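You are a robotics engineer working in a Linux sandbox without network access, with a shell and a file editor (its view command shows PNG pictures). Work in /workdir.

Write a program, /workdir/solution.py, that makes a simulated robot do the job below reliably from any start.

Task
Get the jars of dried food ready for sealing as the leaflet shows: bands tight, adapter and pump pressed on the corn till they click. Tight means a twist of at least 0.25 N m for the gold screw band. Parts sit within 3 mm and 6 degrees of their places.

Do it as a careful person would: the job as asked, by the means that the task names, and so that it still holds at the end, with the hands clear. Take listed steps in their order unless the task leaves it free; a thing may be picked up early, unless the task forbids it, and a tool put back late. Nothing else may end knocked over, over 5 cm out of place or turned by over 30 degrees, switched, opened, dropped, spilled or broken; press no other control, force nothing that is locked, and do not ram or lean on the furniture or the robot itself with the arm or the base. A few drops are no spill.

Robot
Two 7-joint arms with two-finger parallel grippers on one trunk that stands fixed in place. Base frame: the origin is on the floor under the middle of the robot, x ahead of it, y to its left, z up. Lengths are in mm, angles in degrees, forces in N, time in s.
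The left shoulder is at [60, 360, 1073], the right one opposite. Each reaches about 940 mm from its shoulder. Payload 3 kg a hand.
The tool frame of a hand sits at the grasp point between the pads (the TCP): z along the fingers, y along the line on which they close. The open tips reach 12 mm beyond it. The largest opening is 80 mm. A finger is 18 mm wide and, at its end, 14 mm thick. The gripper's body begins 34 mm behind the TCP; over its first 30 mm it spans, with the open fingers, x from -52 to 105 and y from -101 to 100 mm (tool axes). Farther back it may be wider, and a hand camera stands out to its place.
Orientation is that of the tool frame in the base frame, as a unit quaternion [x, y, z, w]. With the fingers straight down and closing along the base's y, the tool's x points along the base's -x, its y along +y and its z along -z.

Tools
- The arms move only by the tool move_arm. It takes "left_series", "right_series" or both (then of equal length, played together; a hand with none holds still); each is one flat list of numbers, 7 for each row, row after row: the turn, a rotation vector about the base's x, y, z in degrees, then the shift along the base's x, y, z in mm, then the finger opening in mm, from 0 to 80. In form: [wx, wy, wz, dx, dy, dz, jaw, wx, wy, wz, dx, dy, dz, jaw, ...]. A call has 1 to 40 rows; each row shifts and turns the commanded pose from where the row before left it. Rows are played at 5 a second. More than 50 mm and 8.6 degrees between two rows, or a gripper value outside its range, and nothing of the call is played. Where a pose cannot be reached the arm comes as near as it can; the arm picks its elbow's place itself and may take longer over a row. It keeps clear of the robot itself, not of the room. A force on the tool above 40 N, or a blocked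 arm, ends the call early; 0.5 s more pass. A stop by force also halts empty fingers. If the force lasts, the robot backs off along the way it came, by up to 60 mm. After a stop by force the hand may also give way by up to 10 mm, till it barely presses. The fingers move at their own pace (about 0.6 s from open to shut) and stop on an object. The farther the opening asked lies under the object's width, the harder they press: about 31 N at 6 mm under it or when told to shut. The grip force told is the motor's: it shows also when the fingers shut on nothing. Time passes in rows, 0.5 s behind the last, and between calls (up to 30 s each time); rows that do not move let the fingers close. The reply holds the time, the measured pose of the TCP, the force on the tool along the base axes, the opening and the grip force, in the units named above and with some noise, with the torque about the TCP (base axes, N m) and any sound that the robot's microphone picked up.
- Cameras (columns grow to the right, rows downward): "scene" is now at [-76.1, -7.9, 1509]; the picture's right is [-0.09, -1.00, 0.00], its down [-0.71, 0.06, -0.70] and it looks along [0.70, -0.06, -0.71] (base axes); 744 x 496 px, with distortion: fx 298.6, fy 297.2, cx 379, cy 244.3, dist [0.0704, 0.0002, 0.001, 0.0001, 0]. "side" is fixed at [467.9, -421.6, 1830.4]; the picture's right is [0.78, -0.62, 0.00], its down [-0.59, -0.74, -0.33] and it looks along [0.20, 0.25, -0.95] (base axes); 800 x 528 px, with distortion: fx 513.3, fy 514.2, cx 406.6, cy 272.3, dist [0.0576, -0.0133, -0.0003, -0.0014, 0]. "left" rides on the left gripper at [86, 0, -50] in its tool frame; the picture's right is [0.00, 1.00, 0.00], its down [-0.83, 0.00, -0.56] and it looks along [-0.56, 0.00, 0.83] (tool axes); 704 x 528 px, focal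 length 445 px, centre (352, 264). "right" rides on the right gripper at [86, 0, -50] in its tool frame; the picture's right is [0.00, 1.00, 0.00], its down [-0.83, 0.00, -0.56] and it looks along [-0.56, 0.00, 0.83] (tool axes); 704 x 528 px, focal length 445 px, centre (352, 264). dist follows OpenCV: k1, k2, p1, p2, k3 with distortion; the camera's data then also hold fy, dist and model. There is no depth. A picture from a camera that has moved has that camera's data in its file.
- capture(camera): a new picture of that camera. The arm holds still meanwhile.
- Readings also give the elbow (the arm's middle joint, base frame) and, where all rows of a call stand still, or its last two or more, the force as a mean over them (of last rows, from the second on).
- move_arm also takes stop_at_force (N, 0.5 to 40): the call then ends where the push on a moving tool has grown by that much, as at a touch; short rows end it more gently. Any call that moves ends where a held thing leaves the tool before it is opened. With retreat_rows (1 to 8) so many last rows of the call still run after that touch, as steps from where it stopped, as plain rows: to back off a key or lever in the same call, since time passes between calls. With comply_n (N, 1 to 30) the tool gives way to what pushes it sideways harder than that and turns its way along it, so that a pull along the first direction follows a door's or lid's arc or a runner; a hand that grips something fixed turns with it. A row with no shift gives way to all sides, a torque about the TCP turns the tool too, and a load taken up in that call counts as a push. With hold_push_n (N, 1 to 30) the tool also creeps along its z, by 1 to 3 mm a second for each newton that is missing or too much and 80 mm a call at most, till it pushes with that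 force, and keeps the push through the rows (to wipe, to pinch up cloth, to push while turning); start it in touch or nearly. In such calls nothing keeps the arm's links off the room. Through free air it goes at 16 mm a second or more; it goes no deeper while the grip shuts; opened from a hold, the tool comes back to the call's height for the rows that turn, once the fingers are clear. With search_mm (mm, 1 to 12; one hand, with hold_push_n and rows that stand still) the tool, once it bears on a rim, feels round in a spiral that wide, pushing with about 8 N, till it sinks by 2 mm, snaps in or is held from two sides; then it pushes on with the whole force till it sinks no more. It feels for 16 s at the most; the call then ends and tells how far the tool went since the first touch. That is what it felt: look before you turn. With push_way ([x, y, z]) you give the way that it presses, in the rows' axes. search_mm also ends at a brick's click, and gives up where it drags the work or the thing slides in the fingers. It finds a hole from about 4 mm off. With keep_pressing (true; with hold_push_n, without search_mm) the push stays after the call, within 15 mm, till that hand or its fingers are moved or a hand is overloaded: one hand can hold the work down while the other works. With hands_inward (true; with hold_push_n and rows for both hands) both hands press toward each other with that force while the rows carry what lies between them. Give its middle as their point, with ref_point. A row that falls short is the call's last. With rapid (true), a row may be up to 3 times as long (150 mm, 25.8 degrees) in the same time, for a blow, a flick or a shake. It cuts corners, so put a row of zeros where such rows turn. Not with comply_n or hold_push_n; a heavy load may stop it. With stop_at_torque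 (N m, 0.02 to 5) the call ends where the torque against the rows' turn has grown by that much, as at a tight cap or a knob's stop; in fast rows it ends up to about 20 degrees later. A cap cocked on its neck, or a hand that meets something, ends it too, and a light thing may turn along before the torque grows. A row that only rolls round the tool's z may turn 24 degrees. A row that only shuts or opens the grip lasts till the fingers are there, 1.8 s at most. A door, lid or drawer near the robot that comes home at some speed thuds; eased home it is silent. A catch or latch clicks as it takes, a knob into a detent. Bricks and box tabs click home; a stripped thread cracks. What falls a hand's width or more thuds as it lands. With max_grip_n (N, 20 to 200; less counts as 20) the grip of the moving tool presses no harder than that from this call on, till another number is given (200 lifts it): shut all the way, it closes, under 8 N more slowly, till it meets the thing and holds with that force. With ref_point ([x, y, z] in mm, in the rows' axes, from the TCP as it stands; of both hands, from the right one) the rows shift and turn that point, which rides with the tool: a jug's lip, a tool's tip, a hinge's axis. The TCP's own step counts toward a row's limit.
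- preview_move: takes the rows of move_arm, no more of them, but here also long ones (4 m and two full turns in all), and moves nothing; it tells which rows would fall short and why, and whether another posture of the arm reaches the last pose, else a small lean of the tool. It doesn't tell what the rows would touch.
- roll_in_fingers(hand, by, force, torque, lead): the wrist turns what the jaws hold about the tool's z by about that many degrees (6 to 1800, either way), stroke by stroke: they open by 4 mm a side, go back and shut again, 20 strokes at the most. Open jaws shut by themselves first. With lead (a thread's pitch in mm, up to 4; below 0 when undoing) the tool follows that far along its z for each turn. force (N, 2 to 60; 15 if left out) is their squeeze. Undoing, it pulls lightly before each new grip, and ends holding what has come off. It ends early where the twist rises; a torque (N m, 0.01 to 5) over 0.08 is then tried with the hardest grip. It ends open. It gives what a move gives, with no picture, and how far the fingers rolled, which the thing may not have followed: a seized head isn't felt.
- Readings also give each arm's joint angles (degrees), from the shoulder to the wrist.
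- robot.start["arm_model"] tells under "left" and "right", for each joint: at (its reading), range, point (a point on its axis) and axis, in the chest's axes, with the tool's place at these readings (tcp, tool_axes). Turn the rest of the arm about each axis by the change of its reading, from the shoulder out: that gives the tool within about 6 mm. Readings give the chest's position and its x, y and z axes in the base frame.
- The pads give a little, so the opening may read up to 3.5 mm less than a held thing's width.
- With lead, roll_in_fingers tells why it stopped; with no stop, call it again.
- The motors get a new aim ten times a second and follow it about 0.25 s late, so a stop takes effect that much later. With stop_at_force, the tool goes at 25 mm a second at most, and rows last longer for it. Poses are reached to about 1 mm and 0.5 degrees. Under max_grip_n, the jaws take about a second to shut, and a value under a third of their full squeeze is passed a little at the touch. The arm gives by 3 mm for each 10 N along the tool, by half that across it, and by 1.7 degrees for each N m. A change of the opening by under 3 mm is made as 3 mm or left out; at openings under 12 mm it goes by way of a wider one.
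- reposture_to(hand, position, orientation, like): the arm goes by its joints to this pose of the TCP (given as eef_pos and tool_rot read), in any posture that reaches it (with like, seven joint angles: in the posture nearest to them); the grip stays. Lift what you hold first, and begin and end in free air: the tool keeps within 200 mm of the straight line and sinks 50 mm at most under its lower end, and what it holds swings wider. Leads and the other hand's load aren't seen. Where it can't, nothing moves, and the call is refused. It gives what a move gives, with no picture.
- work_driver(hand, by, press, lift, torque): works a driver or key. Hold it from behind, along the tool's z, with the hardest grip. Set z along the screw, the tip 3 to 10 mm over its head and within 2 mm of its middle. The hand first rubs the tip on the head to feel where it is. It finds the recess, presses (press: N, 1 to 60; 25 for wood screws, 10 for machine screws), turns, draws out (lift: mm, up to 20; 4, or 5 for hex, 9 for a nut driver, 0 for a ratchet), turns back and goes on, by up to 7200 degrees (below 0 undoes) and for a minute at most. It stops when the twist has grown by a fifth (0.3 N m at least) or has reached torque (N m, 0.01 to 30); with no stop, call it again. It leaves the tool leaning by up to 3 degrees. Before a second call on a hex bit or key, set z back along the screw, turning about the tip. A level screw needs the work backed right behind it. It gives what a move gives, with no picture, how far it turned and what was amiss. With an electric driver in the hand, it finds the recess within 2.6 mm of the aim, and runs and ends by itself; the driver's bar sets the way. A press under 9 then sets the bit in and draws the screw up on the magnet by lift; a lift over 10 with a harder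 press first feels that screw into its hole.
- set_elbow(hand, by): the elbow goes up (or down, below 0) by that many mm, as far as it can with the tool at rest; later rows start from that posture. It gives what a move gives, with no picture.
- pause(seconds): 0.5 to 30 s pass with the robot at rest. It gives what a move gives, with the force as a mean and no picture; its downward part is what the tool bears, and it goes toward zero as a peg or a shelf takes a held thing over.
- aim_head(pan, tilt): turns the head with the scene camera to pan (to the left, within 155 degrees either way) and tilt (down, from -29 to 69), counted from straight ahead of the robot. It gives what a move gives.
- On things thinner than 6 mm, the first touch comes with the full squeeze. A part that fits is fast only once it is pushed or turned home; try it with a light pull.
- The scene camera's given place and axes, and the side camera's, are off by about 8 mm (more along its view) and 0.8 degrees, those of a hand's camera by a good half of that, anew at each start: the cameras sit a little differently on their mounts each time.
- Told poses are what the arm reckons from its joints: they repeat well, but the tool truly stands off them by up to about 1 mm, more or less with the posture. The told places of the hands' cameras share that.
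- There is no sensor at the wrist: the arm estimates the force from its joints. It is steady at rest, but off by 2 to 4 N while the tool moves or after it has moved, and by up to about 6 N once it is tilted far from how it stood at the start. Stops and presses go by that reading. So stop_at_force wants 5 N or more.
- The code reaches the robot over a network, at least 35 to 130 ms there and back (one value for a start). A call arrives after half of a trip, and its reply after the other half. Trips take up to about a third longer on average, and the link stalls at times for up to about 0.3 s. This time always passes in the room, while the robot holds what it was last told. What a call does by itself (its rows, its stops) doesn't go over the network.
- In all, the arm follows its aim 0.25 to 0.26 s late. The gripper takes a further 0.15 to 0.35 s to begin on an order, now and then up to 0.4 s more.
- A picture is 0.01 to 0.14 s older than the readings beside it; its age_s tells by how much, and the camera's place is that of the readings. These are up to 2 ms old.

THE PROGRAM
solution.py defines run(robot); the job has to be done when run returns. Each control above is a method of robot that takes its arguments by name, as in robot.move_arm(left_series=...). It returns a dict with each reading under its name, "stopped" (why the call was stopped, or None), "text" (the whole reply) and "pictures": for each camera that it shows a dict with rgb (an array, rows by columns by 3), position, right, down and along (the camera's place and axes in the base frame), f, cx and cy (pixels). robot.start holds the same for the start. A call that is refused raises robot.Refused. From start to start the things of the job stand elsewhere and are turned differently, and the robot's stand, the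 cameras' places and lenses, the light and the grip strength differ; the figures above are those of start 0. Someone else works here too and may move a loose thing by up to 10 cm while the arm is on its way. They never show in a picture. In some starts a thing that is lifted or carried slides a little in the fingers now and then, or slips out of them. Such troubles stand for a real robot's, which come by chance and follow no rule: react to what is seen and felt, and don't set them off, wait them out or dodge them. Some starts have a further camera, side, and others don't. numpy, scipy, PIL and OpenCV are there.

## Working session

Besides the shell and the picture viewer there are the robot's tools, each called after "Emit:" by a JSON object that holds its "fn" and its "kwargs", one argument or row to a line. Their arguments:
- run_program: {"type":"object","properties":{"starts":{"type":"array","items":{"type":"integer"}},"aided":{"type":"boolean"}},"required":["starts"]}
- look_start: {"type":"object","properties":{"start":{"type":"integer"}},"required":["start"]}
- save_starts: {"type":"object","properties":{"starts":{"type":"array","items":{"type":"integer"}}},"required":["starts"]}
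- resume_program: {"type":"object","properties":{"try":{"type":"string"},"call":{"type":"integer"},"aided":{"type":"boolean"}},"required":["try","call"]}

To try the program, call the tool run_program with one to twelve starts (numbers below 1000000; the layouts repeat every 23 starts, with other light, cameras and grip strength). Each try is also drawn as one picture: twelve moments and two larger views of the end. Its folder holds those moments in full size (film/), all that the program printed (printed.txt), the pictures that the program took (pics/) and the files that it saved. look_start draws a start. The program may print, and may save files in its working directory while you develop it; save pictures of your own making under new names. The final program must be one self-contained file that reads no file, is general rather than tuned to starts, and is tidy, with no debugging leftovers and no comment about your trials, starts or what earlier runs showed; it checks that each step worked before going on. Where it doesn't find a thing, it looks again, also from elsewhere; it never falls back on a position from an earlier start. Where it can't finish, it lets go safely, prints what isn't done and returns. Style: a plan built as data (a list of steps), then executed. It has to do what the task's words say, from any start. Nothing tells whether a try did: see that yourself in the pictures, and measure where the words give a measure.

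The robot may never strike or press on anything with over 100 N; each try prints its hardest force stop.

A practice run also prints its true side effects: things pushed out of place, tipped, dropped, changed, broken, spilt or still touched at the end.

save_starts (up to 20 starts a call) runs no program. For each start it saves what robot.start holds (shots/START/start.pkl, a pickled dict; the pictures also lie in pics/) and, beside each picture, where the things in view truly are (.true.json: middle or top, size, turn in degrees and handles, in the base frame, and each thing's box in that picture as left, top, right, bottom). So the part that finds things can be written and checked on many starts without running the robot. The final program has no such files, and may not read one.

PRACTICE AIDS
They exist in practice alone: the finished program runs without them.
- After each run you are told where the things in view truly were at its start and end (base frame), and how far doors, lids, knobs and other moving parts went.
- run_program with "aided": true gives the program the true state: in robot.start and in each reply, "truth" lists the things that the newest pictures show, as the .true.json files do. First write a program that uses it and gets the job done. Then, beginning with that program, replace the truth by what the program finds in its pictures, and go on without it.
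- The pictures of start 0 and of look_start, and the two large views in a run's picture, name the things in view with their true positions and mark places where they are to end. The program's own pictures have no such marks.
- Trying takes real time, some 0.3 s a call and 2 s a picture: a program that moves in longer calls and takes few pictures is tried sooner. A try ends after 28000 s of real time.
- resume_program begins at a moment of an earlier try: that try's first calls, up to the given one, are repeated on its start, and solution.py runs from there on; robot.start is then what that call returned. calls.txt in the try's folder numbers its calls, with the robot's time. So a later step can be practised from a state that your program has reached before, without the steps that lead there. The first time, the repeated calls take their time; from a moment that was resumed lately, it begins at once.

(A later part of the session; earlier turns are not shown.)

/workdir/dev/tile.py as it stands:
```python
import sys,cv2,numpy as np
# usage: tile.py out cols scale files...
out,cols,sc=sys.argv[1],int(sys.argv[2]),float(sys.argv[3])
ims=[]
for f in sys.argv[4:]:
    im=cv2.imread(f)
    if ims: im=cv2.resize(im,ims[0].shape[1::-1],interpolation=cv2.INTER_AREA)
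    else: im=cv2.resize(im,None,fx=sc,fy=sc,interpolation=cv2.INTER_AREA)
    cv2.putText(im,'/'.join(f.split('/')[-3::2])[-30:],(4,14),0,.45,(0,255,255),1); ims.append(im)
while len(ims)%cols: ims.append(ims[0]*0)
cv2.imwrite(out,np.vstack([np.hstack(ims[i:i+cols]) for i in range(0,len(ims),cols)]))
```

View /workdir/dev/a.png

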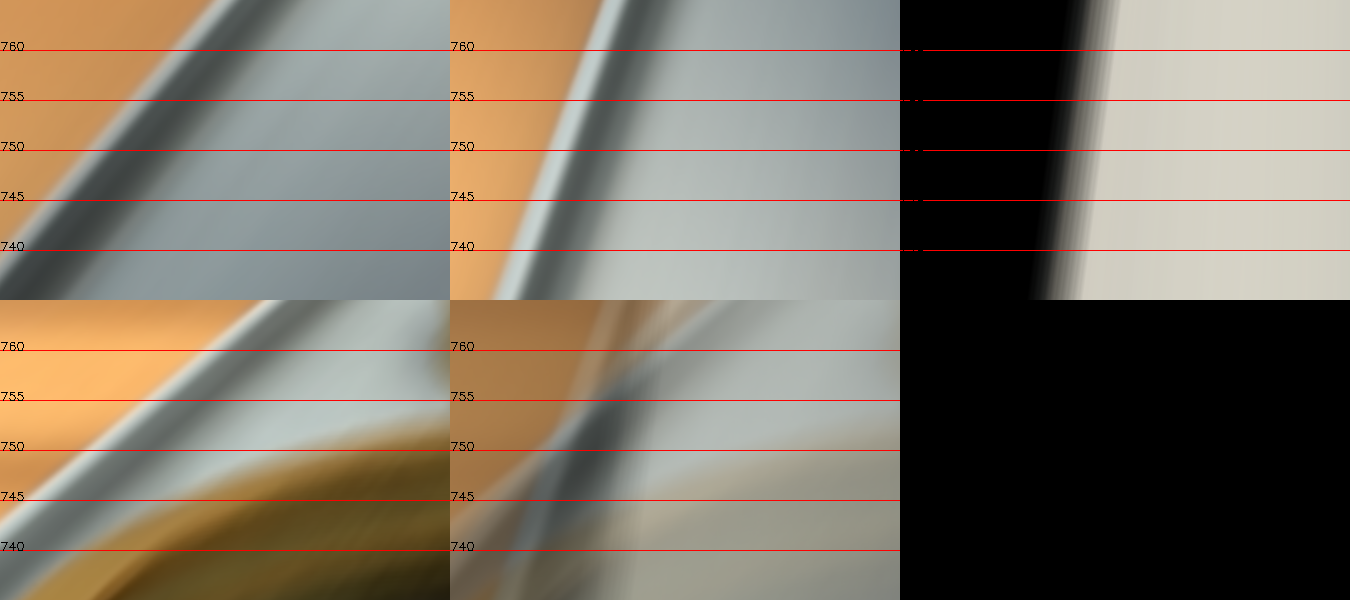

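View /workdir/dev/b.png

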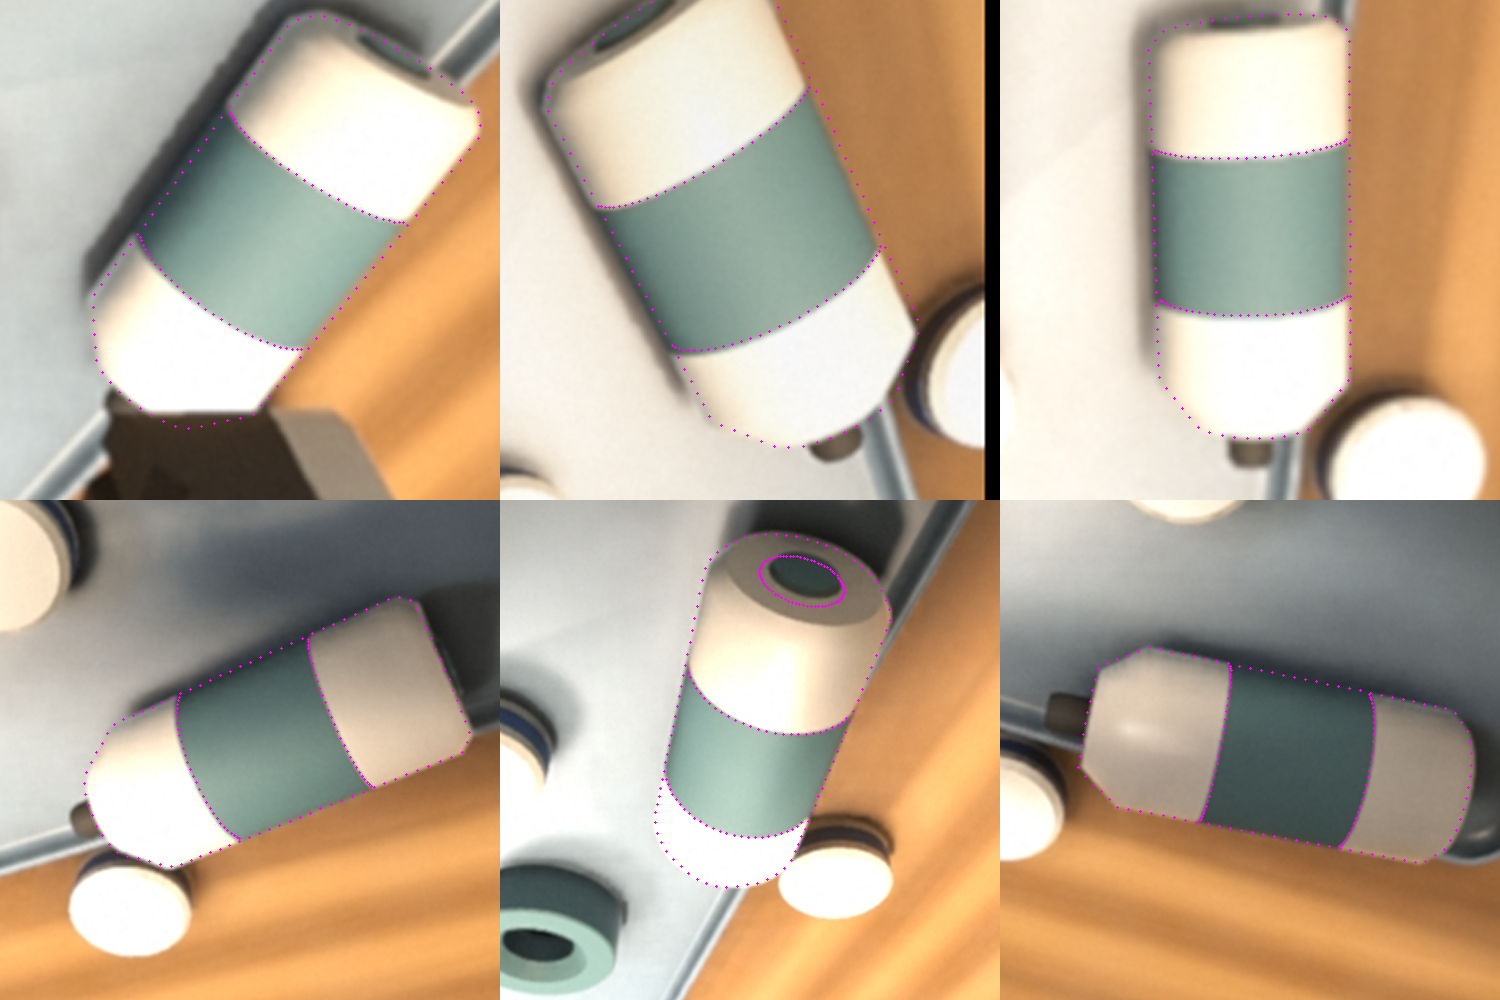

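```bash
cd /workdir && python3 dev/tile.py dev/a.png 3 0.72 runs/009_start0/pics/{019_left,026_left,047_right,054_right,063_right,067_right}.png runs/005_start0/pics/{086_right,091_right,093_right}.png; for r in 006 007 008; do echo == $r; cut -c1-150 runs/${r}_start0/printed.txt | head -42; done
```

```text
== 006
pause [[499.0, 249.3, 1000.7], [499.0, 249.3, 1000.7], [499.0, 249.3, 1000.7], [499.0, 249.3, 1000.7], [499.0, 249.3, 1000.7]]
zero [[499.0, 249.3, 1000.7], [499.0, 249.3, 1000.7], [499.0, 249.3, 1000.7], [499.0, 249.3, 1000.7], [499.0, 249.3, 1000.7]]
x+.3 [[499.0, 249.3, 1000.7], [499.9, 249.2, 1000.6], [499.9, 249.2, 1000.7], [499.9, 249.2, 1000.7], [500.5, 249.2, 1001.0], [500.5, 249.2, 1001.1], 
pause [[501.3, 249.1, 1001.1], [501.4, 249.2, 1001.1], [501.3, 249.1, 1001.1]]
z-1 [[500.9, 249.2, 1000.1], [501.0, 249.2, 999.2], [501.2, 249.1, 998.0], [501.0, 249.0, 997.0], [501.2, 249.0, 995.8], [500.9, 249.1, 994.8], [501.7
T [0.22, 0.21, 0.2, 0.2, 0.2, 0.2, 0.2, 0.2] [0.2, 0.21, 0.21, 0.2, 0.2]
Tm [0.06, 0.23, 0.09, 0.06, 0.17, 0.18, 0.02, 0.02]
grip [668.8 -66.8 859.1] [ -0.1  -0.3 -90.2] F [-0.2 -0.1  0.1] T [ 0.09 -0.11 -0.11] w 80.1 0.0 []
grip [668.5 -67.4 854.2] [  0.2   0.3 170. ] F [-0.3  1.7 -0.9] T [-0.11 -0.08 -0.06] w 72.0 31.1 []
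turn 853.8 150.2 Fz 10.7 Tz 0.04 -0.01 [] [('lder', [724.0, -129.0, 758.0], -1.0), (' lid', [669.0, -67.0, 857.0], 102.0), ('rber', [668.0, -59.0, 835
turn 853.4 130.3 Fz 7.6 Tz -0.02 -0.01 [] [('lder', [724.0, -129.0, 758.0], -1.0), (' lid', [669.0, -67.0, 857.0], 101.0), ('rber', [667.0, -59.0, 835
turn 853.0 110.1 Fz 9.4 Tz 0.12 0.13 [] [('lder', [724.0, -129.0, 758.0], -1.0), (' lid', [669.0, -67.0, 857.0], 101.0), ('rber', [668.0, -59.0, 835.0
turn 852.7 90.0 Fz 10.9 Tz -0.13 -0.1 [] [('lder', [724.0, -129.0, 758.0], -1.0), (' lid', [669.0, -67.0, 857.0], 101.0), ('rber', [668.0, -59.0, 835.
turn 852.4 70.0 Fz 7.7 Tz 0.0 -0.05 [] [('lder', [724.0, -129.0, 758.0], -1.0), (' lid', [669.0, -67.0, 857.0], 101.0), ('rber', [668.0, -59.0, 835.0]
turn 852.0 50.2 Fz 9.6 Tz 0.12 0.09 [] [('lder', [724.0, -129.0, 758.0], -1.0), (' lid', [669.0, -67.0, 857.0], 101.0), ('rber', [668.0, -59.0, 835.0]
turn 851.7 30.0 Fz 8.9 Tz 0.0 0.02 [] [('lder', [724.0, -129.0, 758.0], -1.0), (' lid', [669.0, -67.0, 857.0], 101.0), ('rber', [668.0, -59.0, 835.0],
turn 851.4 10.3 Fz 9.3 Tz -0.01 -0.02 [] [('lder', [724.0, -129.0, 758.0], -1.0), (' lid', [669.0, -67.0, 857.0], 101.0), ('rber', [668.0, -59.0, 835.
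turn 851.0 -10.0 Fz 9.2 Tz 0.08 0.06 [] [('lder', [724.0, -129.0, 758.0], -1.0), (' lid', [669.0, -67.0, 857.0], 100.0), ('rber', [668.0, -58.0, 835.0
turn 850.7 -29.7 Fz 9.2 Tz 0.16 0.05 [] [('lder', [724.0, -129.0, 758.0], -1.0), (' lid', [669.0, -66.0, 857.0], 92.0), ('rber', [669.0, -58.0, 835.0]
turn 850.7 -49.9 Fz 10.8 Tz 0.02 -0.02 [] [('lder', [724.0, -129.0, 758.0], -1.0), (' lid', [669.0, -66.0, 857.0], 72.0), ('rber', [672.0, -58.0, 835.
turn 850.8 -69.6 Fz 8.7 Tz 0.06 0.02 [] [('lder', [724.0, -129.0, 758.0], -1.0), (' lid', [669.0, -67.0, 857.0], 53.0), ('rber', [674.0, -60.0, 835.0]
turn 850.5 -89.5 Fz 9.2 Tz 0.07 0.02 [] [('lder', [724.0, -129.0, 758.0], -1.0), (' lid', [668.0, -66.0, 857.0], 33.0), ('rber', [676.0, -61.0, 835.0]
== 007
grip [668.5 -67.  850.5] [  0.   -0.5 -89.7] F [-0.2  0.6 -0.1] T [-0.03 -0.19 -0.12] w 80.1 0.0 []
free T 0.041 0.058 lag -0.33 F [ 0.3  0.2 -0.5] [668.2 -67.5 844.8] 80.1
grip [668.2 -66.6 851.3] [  -0.2   -0.3 -166.1] F [ 0.2  1.1 -0.6] T [-0.03 -0.04 -0.04] w 71.7 30.9 []
p10 T 0.266 0.076 lag 0.65 F [-4.3 -0.6 10.3] [668.8 -66.  851.3] 71.7
   rel 38.0 ([669.0, -66.0, 808.0], 148.0) ([669.0, -66.0, 852.0], -174.0) ([724.0, -129.0, 758.0], -1.0)
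p20 T 0.424 0.083 lag 0.6 F [-7.4 -4.  19.7] [668.5 -66.9 849. ] 71.1
   rel 36.0 ([669.0, -66.0, 808.0], 98.0) ([669.0, -66.0, 852.0], 134.0) ([724.0, -129.0, 758.0], -1.0)
p30 T 0.522 0.106 lag 0.31 F [-8.9 -3.6 28.8] [671.2 -64.8 839.8] 72.0
   rel 36.0 ([669.0, -66.0, 808.0], 46.0) ([669.0, -66.0, 852.0], 82.0) ([724.0, -129.0, 758.0], -1.0)
kp [671.2 -64.7 840. ] [ 0.2 -0.9 26.6] F [-3.3 -1.2 29.2] T [-0.44  0.1   0.25] w 72.0 30.9 []
p30k T 0.552 0.091 lag 0.46 F [-4.8 -3.9 30.3] [671.3 -67.5 839.1] 72.2
   rel 36.0 ([669.0, -66.0, 808.0], -9.0) ([669.0, -66.0, 851.0], 27.0) ([724.0, -129.0, 758.0], -1.0)
== 008
grip [668.  317.2 768.5] [  0.1   0.1 -90.2] F [-0.1 -0.8  1. ] T [-0.11  0.08  0.04] w 34.2 30.7 []
probe [695.5 184.9 854.4] [ -0.1   0.1 -89.9] F [-0.1  1.6  1.7] T [-0.25 -0.03  0.3 ] w 34.2 30.9 ["stopped in row 8 (left hand): the force on the to
   [('sorber', [695.0, 185.0, 838.0], -151.0, 0), (' beets', [695.0, 185.0, 793.0], -90.0, 0)]
grip [694.9 184.7 854.4] [  0.3  -0.4 -89.8] F [0.  1.1 1.3] T [-0.17  0.1   0.12] w 39.2 0.0 []
grip [694.5 185.4 920.4] [ -0.1   0.1 -90.4] F [-0.9 -0.7  0.5] T [-0.13 -0.22  0.1 ] w 79.5 0.0 []
   [('sorber', [694.0, 185.0, 820.0], -151.0, 0), (' beets', [695.0, 185.0, 793.0], -90.0, 0)]
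top [695.  184.3 840.3] [  0.1  -0.1 -90.2] F [-1.8  1.4  1.5] T [-0.39 -0.08  0.2 ] w 0.0 24.5 ["stopped in row 10 (left hand): the force on the tool
drag [698.2 184.5 840. ] [  0.1  -0.1 -90.2] F [-2.3  1.3  3.5] T [-0.25 -0.08  0.17] w 0.0 23.8 []
grip [698.3 185.  919.1] [  0.    0.  -89.6] F [-1.4  0.2  0.4] T [-0.21 -0.04  0.05] w 80.1 0.1 []
   [('sorber', [707.0, 184.0, 820.0], -152.0, 0), (' beets', [706.0, 184.0, 793.0], -90.0, 0)]
grip [580.9 289.9 768.9] [  0.1  -0.3 -89.6] F [-1.4  0.5  1.9] T [-0.12  0.01  0.23] w 34.2 30.0 ['stopped in row 2 (left hand): the held thing left 
probe [570.9 185.1 854.3] [  0.3  -0.1 -90. ] F [-1.2  1.   1.3] T [-0.17  0.02  0.03] w 34.2 29.9 ["stopped in row 6 (left hand): the force on the to
   [('sorber', [571.0, 186.0, 837.0], -90.0, 0), ('d peas', [571.0, 185.0, 793.0], -165.0, 0)]
grip [570.8 185.2 855.4] [ -0.1   0.3 -90. ] F [-1.4  0.6  0.8] T [-0.28 -0.07  0.04] w 38.4 0.2 []
grip [570.4 184.3 919.6] [ -0.1   0.1 -90. ] F [-1.   0.4  0.7] T [-0.03  0.03  0.26] w 80.1 0.1 []
   [('sorber', [570.0, 186.0, 820.0], -86.0, 0), ('d peas', [571.0, 185.0, 793.0], -165.0, 0)]
top [570.7 185.9 840.2] [  0.1   0.  -89.8] F [-1.   1.4  0.3] T [-0.37  0.01  0.15] w 0.0 24.1 ["stopped in row 10 (left hand): the force on the tool
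drag [574.9 186.  840. ] [  0.    0.  -89.8] F [-2.2  0.5  4.1] T [-0.34 -0.16  0.15] w 0.0 24.1 []
grip [574.3 186.  919.3] [  0.1   0.  -89.8] F [-0.8  0.2  0. ] T [-0.07  0.    0.31] w 80.1 0.0 []
   [('sorber', [574.0, 186.0, 820.0], -86.0, 0), ('d peas', [571.0, 185.0, 793.0], -165.0, 0)]
grip [777.  214.6 795.4] [  -1.7   -1.7 -129.7] F [-1.6 -0.4  3.9] T [-0.15  0.11 -0.11] w 0.0 24.3 ['stops so far: 1, the hardest at 46 N']
probe [694.   84.6 845. ] [   0.     0.  -130.2] F [-1.   0.8  2.4] T [-0.11 -0.09  0.26] w 0.0 23.9 ['stops so far: 1, the hardest at 46 N']
   [('arrots', [695.0, 85.0, 793.0], -90.0, 0)]
grip [694.7  84.9 846.1] [   0.     0.  -129.7] F [-0.6  1.5  1.2] T [-0.27  0.1   0.14] w 31.1 0.0 ['stops so far: 1, the hardest at 46 N']
grip [694.8  85.3 919. ] [   0.     0.  -130.2] F [-0.8 -0.4 -1.6] T [-0.01  0.11  0.36] w 31.1 0.0 ['stops so far: 1, the hardest at 46 N']
   [('arrots', [696.0, 86.0, 866.0], -90.0, 0)]
grip [601.4  84.5 915.3] [ -0.8  -1.4 -29.5] F [-1.1 -0.3 -0.9] T [ 0.01 -0.19  0.1 ] w 0.0 24.6 ['stops so far: 2, the hardest at 55 N']
lift [590.5  84.9 960.8] [  0.    0.1 -30.3] F [-1.2  0.4 -0.1] T [-0.14 -0.08  0.13] w 0.0 24.1 ['stops so far: 2, the hardest at 55 N']
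   []
down [669.1 -66.5 849.7] [  0.1  -0.1 -29.8] F [-1.   0.6  0.6] T [-0.07 -0.15  0.35] w 0.0 24.3 ['stops so far: 2, the hardest at 55 N']
grip [668.8 -67.3 849.7] [  0.1  -0.1 -29.8] F [-1.2  0.6  1.1] T [-0.23  0.06  0.25] w 80.1 0.0 ['stops so far: 2, the hardest at 55 N']
   []
grip [668.7 -67.7 828.2] [ -0.2   0.  -29.7] F [ 0.  -0.2  0.5] T [-0.05  0.17  0.22] w 0.0 24.1 ['stops so far: 2, the hardest at 55 N']
lift [667.9 -67.5 960.3] [ -0.2  -0.1 -30.2] F [-0.5 -0.5  0.6] T [-0.26  0.14  0.08] w 0.0 24.0 ['stops so far: 2, the hardest at 55 N']
   []
down [669.1 -67.4 820.2] [  0.1  -0.1 -30.3] F [-0.2  1.4  1. ] T [-0.2   0.16  0.2 ] w 0.0 24.1 ['stops so far: 2, the hardest at 55 N']
grip [669.1 -67.4 820.1] [  0.1  -0.1 -29.8] F [-0.5  1.4  1.2] T [-0.22  0.16  0.23] w 80.1 0.0 ['stops so far: 2, the hardest at 55 N']
   []
grip [ 591.9 -325.   759.6] [ 0.  -0.2 44.9] F [0.1 0.8 1.5] T [-0.05  0.03 -0.02] w 65.5 31.2 ['stops so far: 2, the hardest at 55 N']
   [('ar lid', [590.0, -325.0, 918.0], -90.0, 1)]
lid down [668.2 -66.8 849.6] [-0.1 -0.2 44.7] F [ 1.1  0.4 -0.5] T [-0.08 -0.05  0.16] w 65.5 31.2 ['stops so far: 2, the hardest at 55 N']
grip [668.2 -66.8 849.7] [-0.1 -0.2 44.7] F [ 1.1  0.3 -0.6] T [-0.08 -0.05  0.15] w 79.5 0.0 ['stops so far: 2, the hardest at 55 N']
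```

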